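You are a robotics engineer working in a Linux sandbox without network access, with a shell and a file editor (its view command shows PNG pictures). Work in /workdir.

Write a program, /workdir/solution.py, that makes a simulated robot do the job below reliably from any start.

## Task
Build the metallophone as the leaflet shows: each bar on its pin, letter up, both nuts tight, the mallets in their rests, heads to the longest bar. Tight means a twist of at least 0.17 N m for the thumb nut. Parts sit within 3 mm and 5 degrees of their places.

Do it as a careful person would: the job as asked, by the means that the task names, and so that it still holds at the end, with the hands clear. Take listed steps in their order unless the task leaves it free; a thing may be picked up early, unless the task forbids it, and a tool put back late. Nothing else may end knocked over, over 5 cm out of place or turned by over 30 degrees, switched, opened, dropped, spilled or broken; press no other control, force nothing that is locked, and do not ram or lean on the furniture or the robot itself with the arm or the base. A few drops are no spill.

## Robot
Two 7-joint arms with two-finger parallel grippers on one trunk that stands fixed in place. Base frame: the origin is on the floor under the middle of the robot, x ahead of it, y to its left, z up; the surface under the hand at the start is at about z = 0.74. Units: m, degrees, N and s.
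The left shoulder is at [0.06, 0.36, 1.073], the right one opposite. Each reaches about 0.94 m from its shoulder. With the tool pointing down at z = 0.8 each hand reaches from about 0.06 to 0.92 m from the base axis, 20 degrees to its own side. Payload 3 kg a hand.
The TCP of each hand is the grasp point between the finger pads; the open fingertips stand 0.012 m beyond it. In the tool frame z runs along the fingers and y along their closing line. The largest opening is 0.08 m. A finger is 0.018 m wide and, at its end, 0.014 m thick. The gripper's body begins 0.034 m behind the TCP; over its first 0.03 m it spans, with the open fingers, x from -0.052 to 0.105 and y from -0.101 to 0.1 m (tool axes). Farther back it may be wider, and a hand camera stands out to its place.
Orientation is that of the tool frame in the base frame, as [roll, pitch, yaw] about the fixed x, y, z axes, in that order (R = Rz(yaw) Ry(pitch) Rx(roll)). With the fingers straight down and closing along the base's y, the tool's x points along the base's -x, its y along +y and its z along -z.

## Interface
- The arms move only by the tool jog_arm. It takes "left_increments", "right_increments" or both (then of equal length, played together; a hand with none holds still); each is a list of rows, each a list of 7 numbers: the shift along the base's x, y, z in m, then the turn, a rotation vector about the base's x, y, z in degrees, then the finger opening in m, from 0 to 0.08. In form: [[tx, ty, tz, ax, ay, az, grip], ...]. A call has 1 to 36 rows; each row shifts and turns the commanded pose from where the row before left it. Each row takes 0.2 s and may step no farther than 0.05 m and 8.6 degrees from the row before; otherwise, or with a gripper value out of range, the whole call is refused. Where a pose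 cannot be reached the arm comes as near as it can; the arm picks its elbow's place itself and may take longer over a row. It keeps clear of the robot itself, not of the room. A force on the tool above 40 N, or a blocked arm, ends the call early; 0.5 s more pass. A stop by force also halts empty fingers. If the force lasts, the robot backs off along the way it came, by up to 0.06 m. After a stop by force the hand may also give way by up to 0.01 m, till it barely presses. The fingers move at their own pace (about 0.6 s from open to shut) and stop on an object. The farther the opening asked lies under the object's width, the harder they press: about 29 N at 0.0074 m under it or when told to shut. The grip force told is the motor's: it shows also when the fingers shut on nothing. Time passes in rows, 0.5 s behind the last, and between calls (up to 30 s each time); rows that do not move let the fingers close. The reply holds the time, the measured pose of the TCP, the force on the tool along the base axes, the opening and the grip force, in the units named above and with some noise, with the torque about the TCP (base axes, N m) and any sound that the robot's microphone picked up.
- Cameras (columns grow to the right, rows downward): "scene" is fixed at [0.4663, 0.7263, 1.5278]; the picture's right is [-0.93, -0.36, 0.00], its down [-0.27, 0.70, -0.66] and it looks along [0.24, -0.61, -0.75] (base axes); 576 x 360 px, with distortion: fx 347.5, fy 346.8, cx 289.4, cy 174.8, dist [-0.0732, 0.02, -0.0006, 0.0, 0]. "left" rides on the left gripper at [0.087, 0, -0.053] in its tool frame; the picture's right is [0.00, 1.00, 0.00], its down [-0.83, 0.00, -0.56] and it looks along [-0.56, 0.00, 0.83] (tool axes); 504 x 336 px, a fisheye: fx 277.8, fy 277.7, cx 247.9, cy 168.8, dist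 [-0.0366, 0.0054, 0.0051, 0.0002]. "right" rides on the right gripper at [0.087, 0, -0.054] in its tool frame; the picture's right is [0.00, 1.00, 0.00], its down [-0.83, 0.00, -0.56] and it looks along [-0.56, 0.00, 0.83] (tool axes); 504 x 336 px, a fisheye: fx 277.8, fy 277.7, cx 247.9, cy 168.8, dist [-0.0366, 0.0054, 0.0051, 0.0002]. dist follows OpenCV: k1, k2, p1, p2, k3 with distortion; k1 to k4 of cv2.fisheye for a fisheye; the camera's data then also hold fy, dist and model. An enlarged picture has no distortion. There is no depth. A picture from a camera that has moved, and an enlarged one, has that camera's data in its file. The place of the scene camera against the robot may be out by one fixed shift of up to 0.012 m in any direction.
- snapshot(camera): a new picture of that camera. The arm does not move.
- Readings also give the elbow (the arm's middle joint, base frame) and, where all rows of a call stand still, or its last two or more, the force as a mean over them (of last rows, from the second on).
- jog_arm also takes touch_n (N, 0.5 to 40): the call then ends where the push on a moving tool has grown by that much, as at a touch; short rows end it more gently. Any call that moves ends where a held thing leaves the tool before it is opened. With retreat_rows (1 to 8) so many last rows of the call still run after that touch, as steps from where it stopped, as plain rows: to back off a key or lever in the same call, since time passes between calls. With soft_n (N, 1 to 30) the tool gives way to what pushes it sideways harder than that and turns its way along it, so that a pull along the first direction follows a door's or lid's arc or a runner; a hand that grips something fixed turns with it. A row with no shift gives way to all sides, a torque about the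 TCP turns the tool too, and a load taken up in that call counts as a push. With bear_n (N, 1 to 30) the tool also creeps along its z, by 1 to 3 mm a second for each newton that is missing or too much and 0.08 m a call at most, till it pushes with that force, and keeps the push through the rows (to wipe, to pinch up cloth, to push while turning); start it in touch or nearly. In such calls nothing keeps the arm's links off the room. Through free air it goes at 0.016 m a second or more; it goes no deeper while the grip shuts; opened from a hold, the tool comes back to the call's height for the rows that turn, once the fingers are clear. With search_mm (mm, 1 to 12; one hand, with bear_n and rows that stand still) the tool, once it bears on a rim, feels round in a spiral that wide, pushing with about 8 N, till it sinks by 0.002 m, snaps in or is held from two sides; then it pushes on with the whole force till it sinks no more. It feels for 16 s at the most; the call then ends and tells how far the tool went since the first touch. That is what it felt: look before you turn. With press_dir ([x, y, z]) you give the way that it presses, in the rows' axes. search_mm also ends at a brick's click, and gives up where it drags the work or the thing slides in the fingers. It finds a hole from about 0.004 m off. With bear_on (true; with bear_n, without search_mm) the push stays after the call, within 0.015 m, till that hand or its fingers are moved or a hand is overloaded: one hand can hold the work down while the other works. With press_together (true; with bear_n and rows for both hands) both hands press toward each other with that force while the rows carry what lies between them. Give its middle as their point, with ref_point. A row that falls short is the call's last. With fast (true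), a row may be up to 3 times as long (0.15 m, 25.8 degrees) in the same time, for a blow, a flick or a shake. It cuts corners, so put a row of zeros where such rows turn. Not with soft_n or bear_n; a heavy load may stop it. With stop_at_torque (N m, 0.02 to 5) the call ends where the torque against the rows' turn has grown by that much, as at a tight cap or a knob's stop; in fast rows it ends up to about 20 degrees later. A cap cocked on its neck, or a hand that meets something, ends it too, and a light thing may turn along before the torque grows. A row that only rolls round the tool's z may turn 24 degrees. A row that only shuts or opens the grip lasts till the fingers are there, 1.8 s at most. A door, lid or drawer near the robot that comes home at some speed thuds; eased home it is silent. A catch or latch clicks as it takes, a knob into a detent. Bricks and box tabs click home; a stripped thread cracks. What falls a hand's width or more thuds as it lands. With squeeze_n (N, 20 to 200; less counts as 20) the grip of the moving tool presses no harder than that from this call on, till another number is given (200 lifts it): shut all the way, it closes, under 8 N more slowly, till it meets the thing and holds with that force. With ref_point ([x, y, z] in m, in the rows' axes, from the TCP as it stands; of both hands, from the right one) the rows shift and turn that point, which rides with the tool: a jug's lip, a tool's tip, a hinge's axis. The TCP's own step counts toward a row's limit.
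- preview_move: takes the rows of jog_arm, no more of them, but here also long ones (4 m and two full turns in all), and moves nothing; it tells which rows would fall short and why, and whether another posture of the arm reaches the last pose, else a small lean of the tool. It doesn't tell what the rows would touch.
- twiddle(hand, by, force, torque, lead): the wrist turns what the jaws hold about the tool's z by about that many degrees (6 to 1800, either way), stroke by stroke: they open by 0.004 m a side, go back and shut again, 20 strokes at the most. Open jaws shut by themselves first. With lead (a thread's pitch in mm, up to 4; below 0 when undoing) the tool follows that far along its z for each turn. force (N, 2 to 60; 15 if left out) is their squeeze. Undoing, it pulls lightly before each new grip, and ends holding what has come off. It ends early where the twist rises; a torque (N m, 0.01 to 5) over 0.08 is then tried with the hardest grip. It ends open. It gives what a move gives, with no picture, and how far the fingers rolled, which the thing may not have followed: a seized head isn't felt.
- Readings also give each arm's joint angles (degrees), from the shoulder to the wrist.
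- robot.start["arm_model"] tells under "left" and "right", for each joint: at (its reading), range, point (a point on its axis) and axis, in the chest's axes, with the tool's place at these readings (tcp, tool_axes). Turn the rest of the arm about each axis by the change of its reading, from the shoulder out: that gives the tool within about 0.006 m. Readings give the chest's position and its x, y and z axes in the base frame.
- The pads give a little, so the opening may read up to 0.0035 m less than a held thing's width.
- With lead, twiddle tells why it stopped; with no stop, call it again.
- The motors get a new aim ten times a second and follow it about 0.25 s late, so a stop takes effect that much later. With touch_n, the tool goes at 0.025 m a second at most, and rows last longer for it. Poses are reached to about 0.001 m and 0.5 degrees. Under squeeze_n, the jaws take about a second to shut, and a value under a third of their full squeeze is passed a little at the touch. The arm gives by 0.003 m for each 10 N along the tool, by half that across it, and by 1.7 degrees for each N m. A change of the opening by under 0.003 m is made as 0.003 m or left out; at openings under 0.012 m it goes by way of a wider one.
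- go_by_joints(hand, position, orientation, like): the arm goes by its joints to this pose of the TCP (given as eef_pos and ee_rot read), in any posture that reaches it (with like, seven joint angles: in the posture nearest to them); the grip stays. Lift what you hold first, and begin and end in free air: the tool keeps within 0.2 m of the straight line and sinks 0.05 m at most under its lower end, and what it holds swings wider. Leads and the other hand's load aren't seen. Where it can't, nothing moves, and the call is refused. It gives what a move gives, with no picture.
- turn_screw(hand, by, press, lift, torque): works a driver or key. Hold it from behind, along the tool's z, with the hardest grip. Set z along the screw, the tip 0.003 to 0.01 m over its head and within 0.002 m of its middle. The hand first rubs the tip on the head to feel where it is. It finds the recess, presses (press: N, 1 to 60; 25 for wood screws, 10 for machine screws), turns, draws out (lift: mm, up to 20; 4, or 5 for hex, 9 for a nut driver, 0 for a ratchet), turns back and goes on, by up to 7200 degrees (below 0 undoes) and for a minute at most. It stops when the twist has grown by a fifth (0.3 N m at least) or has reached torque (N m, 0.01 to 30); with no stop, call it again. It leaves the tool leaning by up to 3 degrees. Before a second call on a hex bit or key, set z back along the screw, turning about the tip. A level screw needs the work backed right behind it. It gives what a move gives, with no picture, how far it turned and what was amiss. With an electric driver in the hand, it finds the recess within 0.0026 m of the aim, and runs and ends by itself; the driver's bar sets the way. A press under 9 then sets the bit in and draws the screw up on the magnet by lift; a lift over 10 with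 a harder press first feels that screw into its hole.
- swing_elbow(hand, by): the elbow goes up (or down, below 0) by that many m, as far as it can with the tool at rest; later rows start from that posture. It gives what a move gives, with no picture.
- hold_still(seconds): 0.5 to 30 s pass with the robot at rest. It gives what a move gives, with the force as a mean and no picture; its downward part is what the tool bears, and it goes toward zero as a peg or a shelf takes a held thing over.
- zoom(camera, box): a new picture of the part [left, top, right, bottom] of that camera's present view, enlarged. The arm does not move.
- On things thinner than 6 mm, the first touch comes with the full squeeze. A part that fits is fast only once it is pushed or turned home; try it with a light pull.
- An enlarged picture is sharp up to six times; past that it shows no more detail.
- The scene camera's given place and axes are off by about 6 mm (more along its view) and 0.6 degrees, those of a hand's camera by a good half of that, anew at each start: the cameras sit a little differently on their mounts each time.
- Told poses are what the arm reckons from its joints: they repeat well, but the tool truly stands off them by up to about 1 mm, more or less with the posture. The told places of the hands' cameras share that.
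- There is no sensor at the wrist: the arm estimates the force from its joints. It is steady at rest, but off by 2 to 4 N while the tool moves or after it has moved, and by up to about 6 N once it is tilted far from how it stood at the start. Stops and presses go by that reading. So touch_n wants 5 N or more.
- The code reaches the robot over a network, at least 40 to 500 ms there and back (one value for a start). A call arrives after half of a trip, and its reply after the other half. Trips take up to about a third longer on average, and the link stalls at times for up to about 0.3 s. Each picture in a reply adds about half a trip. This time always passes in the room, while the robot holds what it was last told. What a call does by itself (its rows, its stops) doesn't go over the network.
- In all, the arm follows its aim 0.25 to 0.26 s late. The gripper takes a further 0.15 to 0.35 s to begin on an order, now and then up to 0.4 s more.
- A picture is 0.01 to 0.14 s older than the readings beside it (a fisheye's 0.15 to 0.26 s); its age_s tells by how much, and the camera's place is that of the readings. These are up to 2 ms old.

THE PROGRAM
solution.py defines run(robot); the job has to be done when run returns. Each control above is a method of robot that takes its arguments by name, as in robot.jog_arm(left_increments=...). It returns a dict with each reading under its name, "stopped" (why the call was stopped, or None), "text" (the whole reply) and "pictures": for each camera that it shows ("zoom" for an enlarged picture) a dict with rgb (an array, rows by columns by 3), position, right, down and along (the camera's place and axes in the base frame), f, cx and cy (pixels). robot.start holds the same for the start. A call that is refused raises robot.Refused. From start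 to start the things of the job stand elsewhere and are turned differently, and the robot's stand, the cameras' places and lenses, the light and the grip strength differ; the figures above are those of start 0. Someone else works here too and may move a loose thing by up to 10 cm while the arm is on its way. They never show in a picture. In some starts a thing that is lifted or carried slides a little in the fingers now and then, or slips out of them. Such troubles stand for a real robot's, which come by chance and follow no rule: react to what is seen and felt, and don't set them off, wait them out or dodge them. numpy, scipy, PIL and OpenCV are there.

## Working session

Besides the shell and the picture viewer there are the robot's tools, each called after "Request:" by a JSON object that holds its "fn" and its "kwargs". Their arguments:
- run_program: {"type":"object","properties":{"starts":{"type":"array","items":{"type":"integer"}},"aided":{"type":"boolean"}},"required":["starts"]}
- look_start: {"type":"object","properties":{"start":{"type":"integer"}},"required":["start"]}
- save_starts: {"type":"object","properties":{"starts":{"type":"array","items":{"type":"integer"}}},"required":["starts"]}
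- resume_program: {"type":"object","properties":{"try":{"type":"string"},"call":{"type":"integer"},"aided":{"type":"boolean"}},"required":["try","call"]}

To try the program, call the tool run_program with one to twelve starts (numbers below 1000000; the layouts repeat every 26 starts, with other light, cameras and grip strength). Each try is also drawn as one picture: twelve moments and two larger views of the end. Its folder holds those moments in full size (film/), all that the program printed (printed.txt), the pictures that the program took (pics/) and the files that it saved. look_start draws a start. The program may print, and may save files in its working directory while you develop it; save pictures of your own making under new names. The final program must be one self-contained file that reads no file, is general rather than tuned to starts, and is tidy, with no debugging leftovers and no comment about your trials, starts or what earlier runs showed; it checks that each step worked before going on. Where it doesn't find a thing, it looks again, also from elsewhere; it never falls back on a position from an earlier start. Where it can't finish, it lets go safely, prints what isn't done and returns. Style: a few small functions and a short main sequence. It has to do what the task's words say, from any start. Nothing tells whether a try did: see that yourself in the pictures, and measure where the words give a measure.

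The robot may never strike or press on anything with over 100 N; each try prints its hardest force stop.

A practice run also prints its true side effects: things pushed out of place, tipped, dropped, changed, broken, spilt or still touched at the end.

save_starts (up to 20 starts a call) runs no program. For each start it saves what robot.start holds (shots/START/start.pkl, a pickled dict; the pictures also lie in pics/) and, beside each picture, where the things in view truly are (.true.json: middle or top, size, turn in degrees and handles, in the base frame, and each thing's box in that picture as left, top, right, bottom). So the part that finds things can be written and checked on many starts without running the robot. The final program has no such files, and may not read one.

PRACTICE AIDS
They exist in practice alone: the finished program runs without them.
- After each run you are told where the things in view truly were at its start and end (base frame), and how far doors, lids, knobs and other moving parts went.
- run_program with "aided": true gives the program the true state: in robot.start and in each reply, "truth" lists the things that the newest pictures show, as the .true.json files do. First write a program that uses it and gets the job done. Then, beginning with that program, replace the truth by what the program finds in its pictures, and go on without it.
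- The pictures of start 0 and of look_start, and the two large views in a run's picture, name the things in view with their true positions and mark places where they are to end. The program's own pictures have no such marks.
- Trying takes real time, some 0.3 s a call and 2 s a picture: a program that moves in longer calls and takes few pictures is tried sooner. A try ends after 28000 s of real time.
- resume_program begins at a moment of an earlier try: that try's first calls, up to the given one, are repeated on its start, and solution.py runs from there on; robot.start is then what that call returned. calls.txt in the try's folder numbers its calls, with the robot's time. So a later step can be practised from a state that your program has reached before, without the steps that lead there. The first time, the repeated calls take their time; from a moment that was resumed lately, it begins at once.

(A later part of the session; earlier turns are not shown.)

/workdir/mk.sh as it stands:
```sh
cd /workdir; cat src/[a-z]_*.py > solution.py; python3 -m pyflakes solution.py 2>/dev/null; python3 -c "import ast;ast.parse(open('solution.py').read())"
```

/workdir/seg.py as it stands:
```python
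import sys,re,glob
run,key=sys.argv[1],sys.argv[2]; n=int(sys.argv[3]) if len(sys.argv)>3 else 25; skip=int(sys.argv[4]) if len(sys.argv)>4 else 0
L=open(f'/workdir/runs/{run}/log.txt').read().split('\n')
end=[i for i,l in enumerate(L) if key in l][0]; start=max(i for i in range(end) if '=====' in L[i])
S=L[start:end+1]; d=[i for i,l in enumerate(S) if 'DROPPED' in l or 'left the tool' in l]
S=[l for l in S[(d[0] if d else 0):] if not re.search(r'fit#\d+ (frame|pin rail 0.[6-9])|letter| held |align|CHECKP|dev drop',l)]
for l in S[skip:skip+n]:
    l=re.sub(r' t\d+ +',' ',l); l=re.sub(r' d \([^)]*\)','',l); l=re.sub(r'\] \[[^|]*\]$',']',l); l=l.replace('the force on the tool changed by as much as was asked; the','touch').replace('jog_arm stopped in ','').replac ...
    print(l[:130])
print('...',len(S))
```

Request:
{"fn": "run_program", "kwargs": {"starts": [1,2,3,6,8,12,14,20,22,24,25,50], "aided": true}}

```text
start 1: the program ran to its end; ended at 1763 s after 736 calls; force stops 0; side effects: none; picture: runs/046_start1/film.png
truly, at the start (base frame, m): metallophone frame middle [0.74, -0.007, 0.784], turned 175.0 degrees; pin rail middle [0.765, 0.338, 0.77], turned 0.0 degrees; keeper strip middle [0.755, -0.363, 0.759], turned 0.0 degrees; red tone bar middle [0.847, -0.252, 0.757], turned -90.0 degrees; orange tone bar middle [0.672, 0.285, 0.757], turned -90.0 degrees; yellow tone bar middle [0.857, 0.227, 0.757], turned -90.0 degrees; green tone bar middle [0.662, -0.31, 0.757], turned -90.0 degrees; teal tone bar middle [0.857, 0.285, 0.757], turned -90.0 degrees; blue tone bar middle [0.662, -0.252, 0.757], turned -90.0 degrees; purple tone bar middle [0.672, 0.227, 0.757], turned -90.0 degrees; white tone bar middle [0.847, -0.31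, 0.757], turned -90.0 degrees; mallet middle [0.765, 0.384, 0.758], turned 180.0 degrees; mallet middle [0.755, -0.409, 0.758], turned -180.0 degrees; thumb nut middle [0.608, 0.381, 0.751], turned -180.0 degrees; thumb nut middle [0.598, -0.407, 0.751], turned -180.0 degrees; keeper tray middle [0.755, -0.328, 0.749], turned -90.0 degrees
truly, at the end (base frame, m): metallophone frame middle [0.679, -0.012, 0.784], turned -90.0 degrees; pin rail middle [0.75, -0.012, 0.79], turned -90.0 degrees; keeper strip middle [0.751, -0.011, 0.812], turned 90.0 degrees; red tone bar middle [0.709, 0.122, 0.791], turned -90.0 degrees; orange tone bar middle [0.711, 0.083, 0.791], turned -90.0 degrees; yellow tone bar middle [0.713, 0.045, 0.791], turned -89.0 degrees; green tone bar middle [0.715, 0.006, 0.791], turned -90.0 degrees; teal tone bar middle [0.717, -0.03, 0.791], turned -91.0 degrees; blue tone bar middle [0.719, -0.069, 0.791], turned -90.0 degrees; purple tone bar middle [0.721, -0.107, 0.791], turned -90.0 degrees; white tone bar middle [0.722, -0.145, 0.791], turned -90.0 degrees; mallet middle [0.614, -0.011, 0.768], turned -90.0 degrees; mallet middle [0.584, -0.011, 0.768], turned -90.0 degrees; thumb nut middle [0.75, 0.158, 0.827], turned 5.0 degrees; thumb nut middle [0.751, -0.182, 0.827], turned 2.0 degrees; keeper tray middle [0.756, -0.327, 0.749], turned -90.0 degrees
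The metallophone is built.

start 2: the program ran to its end; ended at 432 s after 157 calls; force stops 0; side effects: none; picture: runs/046_start2/film.png
truly, at the start (base frame, m): metallophone frame middle [0.758, 0.021, 0.784], turned -167.0 degrees; pin rail middle [0.765, 0.388, 0.77], turned 0.0 degrees; keeper strip middle [0.76, -0.328, 0.759], turned 1.0 degrees; red tone bar middle [0.851, -0.216, 0.757], turned -89.0 degrees; orange tone bar middle [0.672, 0.335, 0.757], turned -90.0 degrees; yellow tone bar middle [0.857, 0.277, 0.757], turned -90.0 degrees; green tone bar middle [0.667, -0.277, 0.757], turned -89.0 degrees; teal tone bar middle [0.857, 0.335, 0.757], turned -90.0 degrees; blue tone bar middle [0.665, -0.219, 0.757], turned -89.0 degrees; purple tone bar middle [0.672, 0.277, 0.757], turned -90.0 degrees; white tone bar middle [0.852, -0.274, 0.757], turned -89.0 degrees; mallet middle [0.765, 0.434, 0.758], turned 180.0 degrees; mallet middle [0.761, -0.374, 0.758], turned -179.0 degrees; thumb nut middle [0.608, 0.431, 0.751], turned -180.0 degrees; thumb nut middle [0.604, -0.374, 0.751], turned -179.0 degrees; pin rail tray middle [0.765, 0.353, 0.749], turned -90.0 degrees
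truly, at the end (base frame, m): metallophone frame middle [0.68, 0.032, 0.784], turned -90.0 degrees; pin rail middle [0.747, 0.244, 0.766], turned -28.0 degrees; keeper strip middle [0.76, -0.328, 0.759], turned 1.0 degrees; red tone bar middle [0.851, -0.216, 0.757], turned -89.0 degrees; orange tone bar middle [0.672, 0.335, 0.757], turned -90.0 degrees; yellow tone bar middle [0.852, 0.274, 0.757], turned -93.0 degrees; green tone bar middle [0.667, -0.277, 0.757], turned -89.0 degrees; teal tone bar middle [0.857, 0.335, 0.757], turned -90.0 degrees; blue tone bar middle [0.665, -0.219, 0.757], turned -89.0 degrees; purple tone bar middle [0.673, 0.277, 0.757], turned -90.0 degrees; white tone bar middle [0.852, -0.274, 0.757], turned -89.0 degrees; mallet middle [0.765, 0.434, 0.758], turned 180.0 degrees; mallet middle [0.761, -0.374, 0.758], turned -179.0 degrees; thumb nut middle [0.608, 0.431, 0.751], turned 180.0 degrees; thumb nut middle [0.604, -0.374, 0.751], turned -179.0 degrees; pin rail tray middle [0.765, 0.353, 0.749], turned -90.0 degrees
Not done: the pin rail is nowhere to be seen. Not in place: pin rail, red bar, orange bar, yellow bar, green bar, teal bar, blue bar, purple bar, white bar, keeper strip, thumb nut, thumb nut, mallet, mallet

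start 3: the program ran to its end; ended at 3059 s after 1891 calls; force stops 15, the hardest at 47 N; side effects: none; picture: runs/046_start3/film.png
truly, at the start (base frame, m): metallophone frame middle [0.76, 0.135, 0.784], turned -171.0 degrees; pin rail middle [0.765, 0.488, 0.77], turned 0.0 degrees; keeper strip middle [0.751, -0.232, 0.759], turned -4.0 degrees; red tone bar middle [0.85, -0.127, 0.757], turned -94.0 degrees; orange tone bar middle [0.673, 0.435, 0.757], turned -90.0 degrees; yellow tone bar middle [0.858, 0.377, 0.757], turned -90.0 degrees; green tone bar middle [0.662, -0.173, 0.757], turned -94.0 degrees; teal tone bar middle [0.858, 0.435, 0.757], turned -90.0 degrees; blue tone bar middle [0.665, -0.115, 0.757], turned -94.0 degrees; purple tone bar middle [0.673, 0.377, 0.757], turned -90.0 degrees; white tone bar middle [0.846, -0.185, 0.757], turned -94.0 degrees; mallet middle [0.765, 0.533, 0.758], turned 180.0 degrees; mallet middle [0.747, -0.277, 0.758], turned 176.0 degrees; thumb nut middle [0.608, 0.531, 0.751], turned 180.0 degrees; thumb nut middle [0.58, -0.118, 0.751], turned -152.0 degrees; pin rail tray middle [0.765, 0.453, 0.749], turned -90.0 degrees
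truly, at the end (base frame, m): metallophone frame middle [0.667, 0.13, 0.784], turned -91.0 degrees; pin rail middle [0.74, 0.129, 0.79], turned -91.0 degrees; keeper strip middle [0.605, 0.104, 0.777], turned 86.0 degrees; red tone bar middle [0.701, 0.262, 0.791], turned -91.0 degrees; orange tone bar middle [0.703, 0.225, 0.791], turned -93.0 degrees; yellow tone bar middle [0.705, 0.187, 0.791], turned -91.0 degrees; green tone bar middle [0.705, 0.148, 0.791], turned -91.0 degrees; teal tone bar middle [0.706, 0.11, 0.791], turned -91.0 degrees; blue tone bar middle [0.708, 0.073, 0.791], turned -91.0 degrees; purple tone bar middle [0.709, 0.034, 0.791], turned -91.0 degrees; white tone bar middle [0.709, -0.003, 0.791], turned -91.0 degrees; mallet middle [0.768, 0.413, 0.758], turned 178.0 degrees; mallet middle [0.572, 0.132, 0.768], turned -91.0 degrees; thumb nut middle [0.742, 0.299, 0.827], turned 1.0 degrees; thumb nut middle [0.737, -0.041, 0.827], turned 22.0 degrees; pin rail tray middle [0.766, 0.455, 0.749], turned -90.0 degrees
The metallophone is built.

start 6: the program ran to its end; ended at 3180 s after 1467 calls; force stops 1, the hardest at 40 N; side effects: none; picture: runs/046_start6/film.png
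truly, at the start (base frame, m): metallophone frame middle [0.769, -0.058, 0.784], turned -174.0 degrees; pin rail middle [0.765, 0.338, 0.77], turned 0.0 degrees; keeper strip middle [0.753, -0.367, 0.759], turned -1.0 degrees; red tone bar middle [0.847, -0.258, 0.757], turned -91.0 degrees; orange tone bar middle [0.673, 0.285, 0.757], turned -90.0 degrees; yellow tone bar middle [0.858, 0.227, 0.757], turned -90.0 degrees; green tone bar middle [0.661, -0.313, 0.757], turned -91.0 degrees; teal tone bar middle [0.858, 0.285, 0.757], turned -90.0 degrees; blue tone bar middle [0.662, -0.255, 0.757], turned -91.0 degrees; purple tone bar middle [0.673, 0.227, 0.757], turned -90.0 degrees; white tone bar middle [0.846, -0.316, 0.757], turned -91.0 degrees; mallet middle [0.765, 0.383, 0.758], turned 180.0 degrees; mallet middle [0.752, -0.413, 0.758], turned 179.0 degrees; thumb nut middle [0.608, 0.381, 0.751], turned 180.0 degrees; thumb nut middle [0.595, -0.408, 0.751], turned 179.0 degrees; keeper tray middle [0.753, -0.332, 0.749], turned -91.0 degrees
truly, at the end (base frame, m): metallophone frame middle [0.681, -0.009, 0.784], turned -90.0 degrees; pin rail middle [0.752, -0.007, 0.79], turned -89.0 degrees; keeper strip middle [0.753, -0.007, 0.813], turned 90.0 degrees; red tone bar middle [0.838, -0.125, 0.76], turned -89.0 degrees; orange tone bar middle [0.712, 0.087, 0.791], turned -91.0 degrees; yellow tone bar middle [0.785, 0.117, 0.777], turned -79.0 degrees; green tone bar middle [0.67, -0.284, 0.757], turned -91.0 degrees; teal tone bar middle [0.719, -0.028, 0.791], turned -87.0 degrees; blue tone bar middle [0.662, -0.253, 0.757], turned -91.0 degrees; purple tone bar middle [0.723, -0.103, 0.791], turned -87.0 degrees; white tone bar middle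 [0.725, -0.139, 0.791], turned -90.0 degrees; mallet middle [0.617, -0.009, 0.768], turned -90.0 degrees; mallet middle [0.587, -0.008, 0.768], turned -90.0 degrees; thumb nut middle [0.751, 0.162, 0.828], turned 0.0 degrees; thumb nut middle [0.754, -0.178, 0.827], turned 0.0 degrees; keeper tray middle [0.753, -0.332, 0.749], turned -91.0 degrees
The metallophone is built.

start 8: the program ran to its end; ended at 2732 s after 1199 calls; force stops 0; side effects: none; picture: runs/046_start8/film.png
truly, at the start (base frame, m): metallophone frame middle [0.77, 0.011, 0.784], turned 172.0 degrees; pin rail middle [0.765, 0.438, 0.77], turned 0.0 degrees; keeper strip middle [0.765, -0.278, 0.759], turned 0.0 degrees; red tone bar middle [0.857, -0.167, 0.757], turned -90.0 degrees; orange tone bar middle [0.672, 0.385, 0.757], turned -90.0 degrees; yellow tone bar middle [0.857, 0.327, 0.757], turned -90.0 degrees; green tone bar middle [0.672, -0.225, 0.757], turned -90.0 degrees; teal tone bar middle [0.857, 0.385, 0.757], turned -90.0 degrees; blue tone bar middle [0.672, -0.167, 0.757], turned -90.0 degrees; purple tone bar middle [0.672, 0.327, 0.757], turned -90.0 degrees; white tone bar middle [0.857, -0.225, 0.757], turned -90.0 degrees; mallet middle [0.765, 0.484, 0.758], turned 180.0 degrees; mallet middle [0.765, -0.324, 0.758], turned -180.0 degrees; thumb nut middle [0.608, 0.481, 0.751], turned -180.0 degrees; thumb nut middle [0.608, -0.321, 0.751], turned -180.0 degrees; pin rail tray middle [0.765, 0.403, 0.749], turned -90.0 degrees
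truly, at the end (base frame, m): metallophone frame middle [0.68, 0.082, 0.784], turned -90.0 degrees; pin rail middle [0.752, 0.082, 0.79], turned 90.0 degrees; keeper strip middle [0.752, 0.083, 0.812], turned 90.0 degrees; red tone bar middle [0.709, 0.214, 0.791], turned -89.0 degrees; orange tone bar middle [0.663, 0.28, 0.743], turned 89.0 degrees; yellow tone bar middle [0.715, 0.138, 0.791], turned -89.0 degrees; green tone bar middle [0.717, 0.1, 0.791], turned -90.0 degrees; teal tone bar middle [0.719, 0.063, 0.791], turned -90.0 degrees; blue tone bar middle [0.721, 0.024, 0.791], turned -90.0 degrees; purple tone bar middle [0.722, -0.013, 0.791], turned -90.0 degrees; white tone bar middle [0.724, -0.052, 0.791], turned -89.0 degrees; mallet middle [0.615, 0.081, 0.768], turned -90.0 degrees; mallet middle [0.586, 0.082, 0.768], turned -90.0 degrees; thumb nut middle [0.751, 0.252, 0.827], turned 2.0 degrees; thumb nut middle [0.753, -0.088, 0.827], turned -1.0 degrees; pin rail tray middle [0.765, 0.403, 0.749], turned -90.0 degrees
The metallophone is built.

start 12: the program ran to its end; ended at 1377 s after 604 calls; force stops 0; side effects: none; picture: runs/046_start12/film.png
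truly, at the start (base frame, m): metallophone frame middle [0.78, 0.125, 0.784], turned -92.0 degrees; pin rail middle [0.765, 0.488, 0.77], turned 0.0 degrees; keeper strip middle [0.775, -0.239, 0.759], turned 1.0 degrees; red tone bar middle [0.865, -0.126, 0.757], turned -89.0 degrees; orange tone bar middle [0.673, 0.435, 0.757], turned -90.0 degrees; yellow tone bar middle [0.858, 0.377, 0.757], turned -90.0 degrees; green tone bar middle [0.681, -0.187, 0.757], turned -89.0 degrees; teal tone bar middle [0.858, 0.435, 0.757], turned -90.0 degrees; blue tone bar middle [0.68, -0.129, 0.757], turned -89.0 degrees; purple tone bar middle [0.673, 0.377, 0.757], turned -90.0 degrees; white tone bar middle [0.866, -0.184, 0.757], turned -89.0 degrees; mallet middle [0.765, 0.533, 0.758], turned 180.0 degrees; mallet middle [0.775, -0.284, 0.758], turned -179.0 degrees; thumb nut middle [0.586, 0.532, 0.752], turned 166.0 degrees; thumb nut middle [0.618, -0.284, 0.751], turned -179.0 degrees; keeper tray middle [0.774, -0.204, 0.749], turned -89.0 degrees
truly, at the end (base frame, m): metallophone frame middle [0.68, 0.124, 0.784], turned -90.0 degrees; pin rail middle [0.752, 0.123, 0.79], turned -90.0 degrees; keeper strip middle [0.751, 0.124, 0.812], turned 90.0 degrees; orange tone bar middle [0.713, 0.218, 0.791], turned -90.0 degrees; yellow tone bar middle [0.715, 0.181, 0.791], turned -90.0 degrees; green tone bar middle [0.716, 0.143, 0.791], turned -90.0 degrees; teal tone bar middle [0.718, 0.104, 0.791], turned -90.0 degrees; blue tone bar middle [0.72, 0.066, 0.791], turned -90.0 degrees; purple tone bar middle [0.722, 0.03, 0.791], turned -91.0 degrees; white tone bar middle [0.722, -0.009, 0.791], turned -90.0 degrees; mallet middle [0.766, 0.533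, 0.758], turned 180.0 degrees; mallet middle [0.775, -0.284, 0.758], turned -179.0 degrees; thumb nut middle [0.624, 0.534, 0.751], turned 24.0 degrees; thumb nut middle [0.618, -0.284, 0.751], turned -179.0 degrees; orange polishing cloth middle [0.961, -0.435, 0.757], its own corners [[0.896, -0.373, 0.741], [0.871, -0.449, 0.746], [1.042, -0.456, 0.741], [1.006, -0.344, 0.741]], 26% lying open
Not done: row 1 steps farther than a row can; nothing moved. Not in place: thumb nut, thumb nut, mallet, mallet

start 14: the program ran to its end; ended at 1734 s after 841 calls; force stops 0; side effects: none; picture: runs/046_start14/film.png
truly, at the start (base frame, m): metallophone frame middle [0.781, 0.071, 0.784], turned -91.0 degrees; pin rail middle [0.765, 0.438, 0.77], turned 0.0 degrees; keeper strip middle [0.749, -0.284, 0.759], turned -1.0 degrees; red tone bar middle [0.842, -0.173, 0.757], turned -91.0 degrees; orange tone bar middle [0.673, 0.385, 0.757], turned -90.0 degrees; yellow tone bar middle [0.858, 0.327, 0.757], turned -90.0 degrees; green tone bar middle [0.657, -0.23, 0.757], turned -91.0 degrees; teal tone bar middle [0.858, 0.385, 0.757], turned -90.0 degrees; blue tone bar middle [0.657, -0.172, 0.757], turned -91.0 degrees; purple tone bar middle [0.673, 0.327, 0.757], turned -90.0 degrees; white tone bar middle [0.842, -0.231, 0.757], turned -91.0 degrees; mallet middle [0.765, 0.483, 0.758], turned 180.0 degrees; mallet middle [0.748, -0.329, 0.758], turned 179.0 degrees; thumb nut middle [0.608, 0.481, 0.751], turned 180.0 degrees; thumb nut middle [0.591, -0.325, 0.751], turned 179.0 degrees; keeper tray middle [0.749, -0.249, 0.749], turned -91.0 degrees
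truly, at the end (base frame, m): metallophone frame middle [0.681, 0.078, 0.784], turned -90.0 degrees; pin rail middle [0.753, 0.079, 0.79], turned -90.0 degrees; keeper strip middle [0.753, 0.077, 0.812], turned 90.0 degrees; red tone bar middle [0.711, 0.213, 0.791], turned -90.0 degrees; orange tone bar middle [0.713, 0.172, 0.791], turned -87.0 degrees; yellow tone bar middle [0.833, 0.234, 0.75], turned 80.0 degrees; green tone bar middle [0.717, 0.097, 0.791], turned -90.0 degrees; teal tone bar middle [0.719, 0.059, 0.791], turned -90.0 degrees; blue tone bar middle [0.722, 0.022, 0.791], turned -90.0 degrees; purple tone bar middle [0.724, -0.016, 0.791], turned -90.0 degrees; white tone bar middle [0.724, -0.054, 0.791], turned -89.0 degrees; mallet middle [0.617, 0.077, 0.768], turned -90.0 degrees; mallet middle [0.587, 0.076, 0.768], turned -89.0 degrees; thumb nut middle [0.753, 0.248, 0.827], turned 0.0 degrees; thumb nut middle [0.754, -0.092, 0.827], turned 3.0 degrees; pin rail tray middle [0.765, 0.403, 0.749], turned -90.0 degrees
The metallophone is built.

start 20: the program ran to its end; ended at 2440 s after 1171 calls; force stops 0; side effects: none; picture: runs/046_start20/film.png
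truly, at the start (base frame, m): metallophone frame middle [0.803, 0.082, 0.784], turned -91.0 degrees; pin rail middle [0.765, 0.438, 0.77], turned 0.0 degrees; keeper strip middle [0.763, -0.273, 0.759], turned 2.0 degrees; red tone bar middle [0.852, -0.159, 0.757], turned -88.0 degrees; orange tone bar middle [0.672, 0.385, 0.757], turned -90.0 degrees; yellow tone bar middle [0.857, 0.327, 0.757], turned -90.0 degrees; green tone bar middle [0.669, -0.223, 0.757], turned -88.0 degrees; teal tone bar middle [0.857, 0.385, 0.757], turned -90.0 degrees; blue tone bar middle [0.667, -0.165, 0.757], turned -88.0 degrees; purple tone bar middle [0.672, 0.327, 0.757], turned -90.0 degrees; white tone bar middle [0.854, -0.217, 0.757], turned -88.0 degrees; mallet middle [0.765, 0.484, 0.758], turned 180.0 degrees; mallet middle [0.765, -0.319, 0.758], turned -178.0 degrees; thumb nut middle [0.608, 0.481, 0.751], turned -180.0 degrees; thumb nut middle [0.608, -0.322, 0.751], turned -178.0 degrees; keeper tray middle [0.762, -0.238, 0.749], turned -88.0 degrees
truly, at the end (base frame, m): metallophone frame middle [0.68, 0.084, 0.784], turned -90.0 degrees; pin rail middle [0.752, 0.084, 0.79], turned -90.0 degrees; keeper strip middle [0.752, 0.084, 0.812], turned 90.0 degrees; red tone bar middle [0.711, 0.216, 0.791], turned -90.0 degrees; orange tone bar middle [0.714, 0.179, 0.791], turned -90.0 degrees; yellow tone bar middle [0.716, 0.142, 0.791], turned -90.0 degrees; green tone bar middle [0.717, 0.104, 0.791], turned -90.0 degrees; teal tone bar middle [0.719, 0.065, 0.791], turned -90.0 degrees; blue tone bar middle [0.674, -0.12, 0.743], turned 93.0 degrees; purple tone bar middle [0.723, -0.011, 0.791], turned -90.0 degrees; white tone bar middle [0.724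, -0.049, 0.791], turned -90.0 degrees; mallet middle [0.616, 0.084, 0.768], turned -90.0 degrees; mallet middle [0.585, 0.085, 0.768], turned -90.0 degrees; thumb nut middle [0.752, 0.255, 0.827], turned -98.0 degrees; thumb nut middle [0.752, -0.085, 0.827], turned 38.0 degrees; pin rail tray middle [0.765, 0.403, 0.749], turned -90.0 degrees
solution.py:1200: UserWarning: Gimbal lock detected. Setting third angle to zero since it is not possible to uniquely determine all angles.
  log("handed", taker.width, taker.at, taker.force, giver.force, taker.joints)  #dev
The metallophone is built.

start 22: the program ran to its end; ended at 1802 s after 869 calls; force stops 0; side effects: none; picture: runs/046_start22/film.png
truly, at the start (base frame, m): metallophone frame middle [0.767, 0.074, 0.784], turned -86.0 degrees; pin rail middle [0.765, 0.438, 0.77], turned 0.0 degrees; keeper strip middle [0.755, -0.286, 0.759], turned 1.0 degrees; red tone bar middle [0.846, -0.174, 0.757], turned -89.0 degrees; orange tone bar middle [0.673, 0.385, 0.757], turned -90.0 degrees; yellow tone bar middle [0.858, 0.327, 0.757], turned -90.0 degrees; green tone bar middle [0.662, -0.233, 0.757], turned -89.0 degrees; teal tone bar middle [0.858, 0.385, 0.757], turned -90.0 degrees; blue tone bar middle [0.661, -0.175, 0.757], turned -89.0 degrees; purple tone bar middle [0.673, 0.327, 0.757], turned -90.0 degrees; white tone bar middle [0.847, -0.232, 0.757], turned -89.0 degrees; mallet middle [0.765, 0.483, 0.758], turned 180.0 degrees; mallet middle [0.755, -0.331, 0.758], turned -179.0 degrees; thumb nut middle [0.608, 0.481, 0.751], turned 180.0 degrees; thumb nut middle [0.598, -0.33, 0.751], turned -179.0 degrees; keeper tray middle [0.754, -0.251, 0.749], turned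 -89.0 degrees
truly, at the end (base frame, m): metallophone frame middle [0.68, 0.076, 0.784], turned -90.0 degrees; pin rail middle [0.753, 0.076, 0.79], turned -90.0 degrees; keeper strip middle [0.752, 0.075, 0.812], turned 90.0 degrees; red tone bar middle [0.711, 0.21, 0.791], turned -90.0 degrees; orange tone bar middle [0.714, 0.171, 0.791], turned -90.0 degrees; yellow tone bar middle [0.716, 0.133, 0.791], turned -90.0 degrees; green tone bar middle [0.718, 0.095, 0.791], turned -90.0 degrees; teal tone bar middle [0.719, 0.058, 0.791], turned -90.0 degrees; blue tone bar middle [0.722, 0.019, 0.791], turned -91.0 degrees; purple tone bar middle [0.723, -0.019, 0.791], turned -90.0 degrees; white tone bar middle [0.725, -0.057, 0.791], turned -90.0 degrees; mallet middle [0.616, 0.076, 0.768], turned -90.0 degrees; mallet middle [0.587, 0.074, 0.768], turned -90.0 degrees; thumb nut middle [0.752, 0.246, 0.823], turned 3.0 degrees; thumb nut middle [0.753, -0.094, 0.827], turned 22.0 degrees; pin rail tray middle [0.765, 0.403, 0.749], turned -90.0 degrees
The metallophone is built.

start 24: the program ran to its end; ended at 2143 s after 996 calls; force stops 0; side effects: none; picture: runs/046_start24/film.png
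truly, at the start (base frame, m): metallophone frame middle [0.774, -0.041, 0.784], turned -180.0 degrees; pin rail middle [0.765, 0.388, 0.77], turned 0.0 degrees; keeper strip middle [0.748, -0.338, 0.759], turned 1.0 degrees; red tone bar middle [0.839, -0.225, 0.757], turned -89.0 degrees; orange tone bar middle [0.672, 0.335, 0.757], turned -90.0 degrees; yellow tone bar middle [0.857, 0.277, 0.757], turned -90.0 degrees; green tone bar middle [0.655, -0.286, 0.757], turned -89.0 degrees; teal tone bar middle [0.857, 0.335, 0.757], turned -90.0 degrees; blue tone bar middle [0.654, -0.228, 0.757], turned -89.0 degrees; purple tone bar middle [0.672, 0.277, 0.757], turned -90.0 degrees; white tone bar middle [0.84, -0.283, 0.757], turned -89.0 degrees; mallet middle [0.765, 0.434, 0.758], turned 180.0 degrees; mallet middle [0.749, -0.383, 0.758], turned -179.0 degrees; thumb nut middle [0.608, 0.431, 0.751], turned -180.0 degrees; thumb nut middle [0.592, -0.383, 0.751], turned -179.0 degrees; keeper tray middle [0.748, -0.303, 0.749], turned -89.0 degrees
truly, at the end (base frame, m): metallophone frame middle [0.68, 0.025, 0.784], turned -90.0 degrees; pin rail middle [0.752, 0.025, 0.79], turned -90.0 degrees; keeper strip middle [0.752, 0.025, 0.813], turned 90.0 degrees; red tone bar middle [0.71, 0.158, 0.791], turned -90.0 degrees; orange tone bar middle [0.713, 0.122, 0.791], turned -91.0 degrees; yellow tone bar middle [0.715, 0.081, 0.791], turned -90.0 degrees; green tone bar middle [0.715, 0.043, 0.791], turned -90.0 degrees; teal tone bar middle [0.719, 0.005, 0.791], turned -90.0 degrees; blue tone bar middle [0.72, -0.032, 0.791], turned -90.0 degrees; purple tone bar middle [0.721, -0.071, 0.791], turned -89.0 degrees; white tone bar middle [0.732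, -0.116, 0.799], turned -97.0 degrees; mallet middle [0.616, 0.026, 0.768], turned -90.0 degrees; mallet middle [0.587, 0.025, 0.768], turned -90.0 degrees; thumb nut middle [0.597, 0.401, 0.751], turned 3.0 degrees; thumb nut middle [0.752, -0.145, 0.827], turned 3.0 degrees; pin rail tray middle [0.765, 0.353, 0.749], turned -90.0 degrees
The metallophone is built.

start 25: the program ran to its end; ended at 1875 s after 875 calls; force stops 0; side effects: none; picture: runs/046_start25/film.png
truly, at the start (base frame, m): metallophone frame middle [0.791, 0.076, 0.784], turned -88.0 degrees; pin rail middle [0.765, 0.438, 0.77], turned 0.0 degrees; keeper strip middle [0.769, -0.281, 0.759], turned 1.0 degrees; red tone bar middle [0.86, -0.168, 0.757], turned -89.0 degrees; orange tone bar middle [0.673, 0.385, 0.757], turned -90.0 degrees; yellow tone bar middle [0.858, 0.327, 0.757], turned -90.0 degrees; green tone bar middle [0.676, -0.23, 0.757], turned -89.0 degrees; teal tone bar middle [0.858, 0.385, 0.757], turned -90.0 degrees; blue tone bar middle [0.674, -0.172, 0.757], turned -89.0 degrees; purple tone bar middle [0.673, 0.327, 0.757], turned -90.0 degrees; white tone bar middle [0.861, -0.226, 0.757], turned -89.0 degrees; mallet middle [0.765, 0.483, 0.758], turned 180.0 degrees; mallet middle [0.77, -0.327, 0.758], turned -179.0 degrees; thumb nut middle [0.608, 0.481, 0.751], turned 180.0 degrees; thumb nut middle [0.613, -0.327, 0.751], turned -179.0 degrees; keeper tray middle [0.769, -0.246, 0.749], turned -89.0 degrees
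truly, at the end (base frame, m): metallophone frame middle [0.68, 0.08, 0.784], turned -90.0 degrees; pin rail middle [0.751, 0.08, 0.79], turned -90.0 degrees; keeper strip middle [0.751, 0.079, 0.812], turned 90.0 degrees; red tone bar middle [0.71, 0.212, 0.791], turned -90.0 degrees; orange tone bar middle [0.712, 0.174, 0.791], turned -90.0 degrees; yellow tone bar middle [0.715, 0.137, 0.791], turned -90.0 degrees; green tone bar middle [0.716, 0.098, 0.791], turned -90.0 degrees; teal tone bar middle [0.718, 0.06, 0.791], turned -90.0 degrees; blue tone bar middle [0.72, 0.023, 0.791], turned -90.0 degrees; purple tone bar middle [0.721, -0.016, 0.791], turned -90.0 degrees; white tone bar middle [0.722, -0.054, 0.791], turned -90.0 degrees; mallet middle [0.615, 0.079, 0.768], turned -90.0 degrees; mallet middle [0.585, 0.08, 0.768], turned -90.0 degrees; thumb nut middle [0.751, 0.25, 0.827], turned 1.0 degrees; thumb nut middle [0.752, -0.09, 0.827], turned 23.0 degrees; pin rail tray middle [0.765, 0.403, 0.749], turned -90.0 degrees
The metallophone is built.

start 50: the program ran to its end; ended at 449 s after 161 calls; force stops 0; side effects: none; picture: runs/046_start50/film.png
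truly, at the start (base frame, m): metallophone frame middle [0.774, -0.041, 0.784], turned -180.0 degrees; pin rail middle [0.765, 0.388, 0.77], turned 0.0 degrees; keeper strip middle [0.748, -0.338, 0.759], turned 1.0 degrees; red tone bar middle [0.839, -0.225, 0.757], turned -89.0 degrees; orange tone bar middle [0.672, 0.335, 0.757], turned -90.0 degrees; yellow tone bar middle [0.857, 0.277, 0.757], turned -90.0 degrees; green tone bar middle [0.655, -0.286, 0.757], turned -89.0 degrees; teal tone bar middle [0.857, 0.335, 0.757], turned -90.0 degrees; blue tone bar middle [0.654, -0.228, 0.757], turned -89.0 degrees; purple tone bar middle [0.672, 0.277, 0.757], turned -90.0 degrees; white tone bar middle [0.84, -0.283, 0.757], turned -89.0 degrees; mallet middle [0.765, 0.434, 0.758], turned 180.0 degrees; mallet middle [0.749, -0.383, 0.758], turned -179.0 degrees; thumb nut middle [0.608, 0.431, 0.751], turned -180.0 degrees; thumb nut middle [0.592, -0.383, 0.751], turned -179.0 degrees; keeper tray middle [0.748, -0.303, 0.749], turned -89.0 degrees
truly, at the end (base frame, m): metallophone frame middle [0.68, 0.025, 0.784], turned -91.0 degrees; pin rail middle [0.773, 0.343, 0.766], turned -16.0 degrees; keeper strip middle [0.748, -0.338, 0.759], turned 1.0 degrees; red tone bar middle [0.839, -0.225, 0.757], turned -89.0 degrees; orange tone bar middle [0.672, 0.335, 0.757], turned -90.0 degrees; yellow tone bar middle [0.858, 0.277, 0.757], turned -90.0 degrees; green tone bar middle [0.655, -0.286, 0.757], turned -89.0 degrees; teal tone bar middle [0.857, 0.335, 0.757], turned -90.0 degrees; blue tone bar middle [0.654, -0.228, 0.757], turned -89.0 degrees; purple tone bar middle [0.672, 0.277, 0.757], turned -90.0 degrees; white tone bar middle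 [0.84, -0.283, 0.757], turned -89.0 degrees; mallet middle [0.765, 0.434, 0.758], turned 180.0 degrees; mallet middle [0.749, -0.383, 0.758], turned -179.0 degrees; thumb nut middle [0.608, 0.431, 0.751], turned 180.0 degrees; thumb nut middle [0.592, -0.383, 0.751], turned -179.0 degrees; pin rail tray middle [0.765, 0.353, 0.749], turned -90.0 degrees
Not done: the pin rail is nowhere to be seen. Not in place: pin rail, red bar, orange bar, yellow bar, green bar, teal bar, blue bar, purple bar, white bar, keeper strip, thumb nut, thumb nut, mallet, mallet
```

```bash
cd /workdir; sh mk.sh; for d in runs/046_*; do echo "## $(basename $d) drops $(grep -c DROPPED $d/log.txt)"; grep -E "FAILED" $d/log.txt | cut -c1-120; done; tail -8 runs/046_start12/log.txt | cut -c1-200
```

```text
## 046_start1 drops 7
## 046_start12 drops 3
## 046_start14 drops 6
386 t766 FAILED yellow bar the yellow bar is nowhere to be seen
## 046_start2 drops 1
156 t419 FAILED pin rail the pin rail is nowhere to be seen
## 046_start20 drops 9
744 t1542 FAILED blue bar the blue bar isn't in its place
## 046_start22 drops 9
## 046_start24 drops 8
624 t1361 FAILED white bar the white bar can't be made out
832 t1786 FAILED thumb nut the thumb nut isn't in its place
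## 046_start25 drops 9
## 046_start3 drops 8
797 t1524 FAILED keeper strip the keeper strip isn't in its place
1833 t2958 FAILED mallet the mallet isn't in its place
## 046_start50 drops 1
160 t436 FAILED pin rail the pin rail is nowhere to be seen
## 046_start6 drops 8
350 t775 FAILED red bar the red bar can't be made out
493 t1068 FAILED yellow bar the yellow bar is nowhere to be seen
674 t1402 FAILED green bar the green bar isn't in its place
900 t1974 FAILED blue bar the blue bar isn't in its place
1177 t2568 FAILED white bar the white bar isn't in its place
## 046_start8 drops 9
479 t1080 FAILED orange bar the orange bar isn't in its place
591 t1335 ===== thumb nut
591 t1335 CHECKPOINT 591
591 t1335 choose thumb nut 1 left [0.0 0.0 15.2|0.0 0.0 90.0] [751.3 294.2 816.6|0.0 0.0 0.0] [24.4 56.1 6.3 56.2 -5.9 68.0 -59.7]
595 t1353   fit#147 thumb nut 0.97 [584.5 531.2 744.2|-1.7 8.3 -1.0] d (-1.8 -1.4 1 -1.7 8.3 -0.9) err (-0.6 -0.6 -1.4) tilt 7
598 t1361   fit#148 thumb nut 0.98 [584.8 531.9 745.2|-0.3 7.5 -1.0] d (0.1 0.7 1.1 1.4 -0.9 0) err (-0.4 -0 -0.3) tilt 7
601 t1370 gripped 0.0224 [0.1 -0.3 -15.9|0.2 -0.1 -90.1] (0 0.2 0.7 0.1 0.2 0.1) (-0.6 -2 1.9)
602 t1372 STOP jog_arm stopped in row 7 (left hand): the held thing left the tool; the commanded pose is now the measured one
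603 t1377 END real 1620
```

```bash
cd /workdir && for a in "046_start2:FAILED pin" "046_start50:FAILED pin" "046_start14:FAILED yellow" "046_start6:FAILED red" "046_start6:FAILED yellow"; do echo "#### $a"; python3 seg.py ${a%%:*} "${a#*:}" 14; done; grep -c "DROPPED pin" runs/046_*/log.txt | tr '\n' ' '
```

```text
#### 046_start2:FAILED pin
85 DROPPED pin rail [749.1 235.4 874.5|0.2 -0.2 139.1]
90 round 0.44 [670.7 143.1 765.3|9.5 -0.1 96.4] err (-73.6 -100.6 15.6) tilt 90
90 round 0.43 [726.2 258.7 763.4|-13.5 -5.7 152.8] err (-21.2 10.5 13.4) tilt 90
108 round 0.48 [685.5 51.8 763.8|-2.1 1.7 95.0] err (-62.1 -191.8 14.3) tilt 90
108 round 0.48 [684 29 768.3|0.6 -0.5 96.3] err (-62.8 -215.1 18.8) tilt 90
112 round 0.48 [685.8 48.6 763.2|-2.7 2.6 94.8] err (-62 -194.7 13.6) tilt 90
112 round 0.46 [682.1 34.5 767.7|9.5 -0.4 96.2] err (-62.2 -209.3 17.9) tilt 90
130 round 0.5 [675.9 88.8 778.7|-3.6 0.7 95.4] err (-72.2 -155.1 29.2) tilt 90
130 round 0.49 [676.2 91 768.8|5.3 0.3 95.6] err (-69.3 -152.7 19.3) tilt 90
134 round 0.45 [683.6 31.1 766.9|6 -1.1 96.7] err (-61.6 -213 17.3) tilt 90
134 round 0.44 [685.9 14.2 776.5|-11.2 -2.5 96.9] err (-64.2 -230.8 26.7) tilt 90
152 round 0.5 [683.9 37.4 767.7|1.6 0.6 95.5] err (-62.7 -206.4 18.2) tilt 90
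152 round 0.46 [687.7 48.2 761.6|-4.1 3 94.7] err (-60.6 -195 12.1) tilt 90
156 round 0.48 [685.1 50.1 763.3|-0.5 0.9 95.4] err (-62.1 -193.6 13.8) tilt 90
... 17
#### 046_start50:FAILED pin
89 DROPPED pin rail [748.3 259.1 873.6|0.2 0 146.6]
94 round 0.37 [658.3 200.5 764.3|2.3 1.2 98.8] err (-114.1 -142 14.8) tilt 113
94 round 0.36 [654.7 182.9 788.5|0.5 1.4 99.1] err (-118.3 -159.7 39) tilt 113
112 round 0.5 [684.1 28.4 766.3|0.5 -0.3 94.7] err (-88.7 -314.7 16.8) tilt 113
112 round 0.49 [685 43.7 763.9|-2.5 2.2 93.4] err (-88.7 -298.7 14.4) tilt 113
116 round 0.5 [674.1 82.8 772.6|5.7 0.2 94.5] err (-97.3 -260 23) tilt 113
116 round 0.5 [685.7 43.5 763.9|-5.6 2.8 93.3] err (-89 -298.8 14.3) tilt 113
134 round 0.49 [682.9 28.9 768.4|1.9 0.8 94.0] err (-89.6 -313.8 18.9) tilt 113
134 round 0.47 [688.7 37.5 755.4|-2.6 7 91.7] err (-85.1 -303.6 5.8) tilt 113
138 round 0.49 [686 -30.3 773.9|-4 0.1 94.8] err (-88.1 -373.4 24.3) tilt 113
138 round 0.48 [684.7 41.3 767.0|-7.1 2.5 93.4] err (-90.3 -301.1 17.4) tilt 113
156 round 0.5 [682.6 26.7 768.4|3.6 -0.4 95.0] err (-89.3 -316.3 18.9) tilt 113
156 round 0.47 [677 81.5 769.5|5.9 0 94.7] err (-94.3 -261.3 19.9) tilt 113
160 round 0.48 [680.8 42.6 774.8|-7.8 -1.3 95.0] err (-94.4 -301 25.2) tilt 113
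... 17
#### 046_start14:FAILED yellow
315 DROPPED yellow bar [776.2 216.4 870.1|-0.1 -12.2 0.3]
320 round 0.61 [796.4 242.9 757.9|-5.5 -1 164.6] err (-20.6 7.6 -16.1) tilt 149
320 round 0.54 [788 240.6 790.4|5.1 2.6 -15.3] err (-28.9 5.3 16.3) tilt 149
338 round 0.57 [727.8 240.1 778.4|2.6 -2.1 -0.4] err (-89.4 5 4.4) tilt 149
338 round 0.47 [795.3 235.6 749.2|-3.1 -0.5 -7.2] err (-21.7 0.7 -24.8) tilt 149
342 round 0.57 [775.7 240.1 781.0|-3.1 2.2 -5.7] err (-41.2 5.2 7) tilt 149
342 round 0.56 [800.6 237.3 781.4|-2.9 0.7 -5.8] err (-16.3 2.4 7.4) tilt 149
360 round 0.53 [821.8 231.9 750.7|-4.5 0.2 -6.9] err (4.9 -2.9 -23.3) tilt 149
360 round 0.52 [860.4 226.6 747.0|-3.3 -0.8 -7.0] err (43.4 -8.2 -27) tilt 149
364 round 0.56 [818.2 233.1 747.6|2.1 -2.4 171.6] err (1.4 -1.8 -26.4) tilt 149
364 round 0.54 [871.9 225.4 746.3|-2.9 -0.4 -7.4] err (54.9 -9.5 -27.7) tilt 149
382 round 0.5 [845.6 225.1 750.2|3.8 3.4 -178.1] err (28.4 -9.7 -23.8) tilt 149
382 round 0.45 [761.8 236.2 779.6|-1.4 1.2 -1.2] err (-55.1 1.2 5.6) tilt 149
386 round 0.3 [635.3 -290 751.9|-4 0.3 34.9] err (-181.8 -524.8 -22.1) tilt 149
... 16
#### 046_start6:FAILED red
140 DROPPED red bar [783.7 -84 869.9|0 -12.1 -0.6]
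145 round 1.02 [805.5 -124.5 769.0|6.3 4.3 -2.1] err (1.7 2.1 -0.1) tilt 23
145 round 0.98 [795.8 -123.6 764.8|6.5 14.4 -0.7] err (-7.5 3.1 -4.3) tilt 23
145 recognise red bar 1.02 [805.5 -124.5 769.0|6.3 4.3 -2.1] err (1.7 2.1 -0.1) tilt 23
148 fit#19 red bar 0.49 [803.1 -123.7 767.1|1.8 6.6 -7.9] err (-0.6 3.2 -1.9) tilt 23
153 round 0.57 [834.9 -136.2 740.5|-3.7 0.6 16.6] err (30.9 -9 -28.5) tilt 23
153 round 0.54 [770.7 -46.3 745.4|0 -0.8 96.6] err (-33.3 80.6 -23.6) tilt 23
171 round 0.72 [762.5 -130 776.5|-3.3 5.9 5.5] err (-41.2 -2.8 7.5) tilt 23
171 round 0.53 [834.5 -127.9 749.9|-4.3 -0.2 5.6] err (30.5 -0.7 -19.1) tilt 23
175 round 0.62 [775.1 7.4 745.8|-9 2 89.0] err (-29.4 134.5 -23.3) tilt 23
175 round 0.6 [759.2 -126.5 788.1|0.9 1.2 17.0] err (-44.7 0.4 19.1) tilt 23
193 round 0.67 [763.9 -132.5 775.9|-0.3 2.6 12.7] err (-39.9 -5.4 6.9) tilt 23
193 round 0.6 [749.4 -31.1 786.8|-1 -3.4 100.6] err (-54.6 95.7 17.8) tilt 23
197 round 0.66 [758.3 -127.6 786.9|-1.2 0.1 14.7] err (-45.7 -0.5 17.9) tilt 23
... 53
#### 046_start6:FAILED yellow
393 DROPPED yellow bar [739.6 75.2 869.7|-0.1 -11.8 0.1]
398 round 0.77 [775.4 115.1 767.4|5.7 4.5 0.7] err (-7.4 3.8 -7.6) tilt 32
398 round 0.73 [782.2 108 789.0|2.4 2.7 2.1] err (-0.7 -3.1 14) tilt 32
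420 round 0.48 [820 120.3 750.4|-0.8 -1.7 -147.7] err (37.1 9.3 -24.6) tilt 32
420 round 0.46 [788.4 126 803.0|-1.8 0.8 26.1] err (5.4 15.1 28) tilt 32
420 recognise yellow bar 0.77 [775.4 115.1 767.4|5.7 4.5 0.7] err (-7.4 3.8 -7.6) tilt 32
423 fit#40 yellow bar 0.13 [774.8 114.8 767.6|5.9 4.3 1.9] err (-8 3.5 -7.4) tilt 32
427 round 0.54 [788.3 85.4 740.8|0.8 3 37.8] err (5.4 -25.6 -34.2) tilt 32
427 round 0.51 [774.4 93.6 762.3|3.9 1.4 38.5] err (-8.4 -17.5 -12.7) tilt 32
445 round 0.46 [801.3 118.2 771.2|-3.5 1.2 27.8] err (18.3 7.4 -3.8) tilt 32
445 round 0.45 [786.5 126.5 806.9|-1.7 1.6 25.5] err (3.5 15.6 31.9) tilt 32
449 round 0.52 [788.2 123.4 805.3|0.2 3.1 22.0] err (5.4 12.4 30.3) tilt 32
449 round 0.51 [793.3 113.9 772.8|-7.7 -0.2 23.5] err (10.2 3.3 -2.3) tilt 32
467 round 0.5 [793.1 113.7 772.7|-6.5 3.3 22.8] err (10.2 3.1 -2.3) tilt 32
... 23
runs/046_start1/log.txt:1 runs/046_start12/log.txt:1 runs/046_start14/log.txt:1 runs/046_start2/log.txt:1 runs/046_start20/log.txt:1 runs/046_start22/log.txt:1 runs/046_start24/log.txt:1 runs/046_start25/log.txt:0 runs/046_start3/log.txt:1 runs/046_start50/log.txt:1 runs/046_start6/log.txt:1 runs/046_start8/log.txt:1 
```

```bash
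cd /workdir && cat wide.py; ls runs/046_start2/pics | tail -8; ls runs/046_start2/film
```

```text
from refit import *
ims=[]
for a in sys.argv[1:]:
    run,k=a.split(':'); d=load_fit(run,int(k)); v=[v for v in d['views'] if v.lens.get('model')=='fisheye'][-1]
    im=np.clip(v.lens['rgb'][...,::-1]*1.25,0,255).astype(np.uint8).copy()
    c=v.pixels(d['T'][:3,3]); x,y=int(np.clip(c[0]-168,0,504-336)),0
    im=np.ascontiguousarray(im[:,x:x+336]); cv2.circle(im,(int(c[0]-x),int(c[1])),3,(255,0,255),-1); cv2.putText(im,a[4:],(4,16),0,0.5,(255,255,255),1); ims.append(im)
sheet(ims,4)
181_left.json
181_left.png
183_left.json
183_left.png
185_left.json
185_left.png
188_left.json
188_left.png
00_0s.png
01_18s.png
02_43s.png
03_60s.png
04_78s.png
05_122s.png
06_148s.png
07_178s.png
08_213s.png
09_276s.png
10_353s.png
11_432s.png
```

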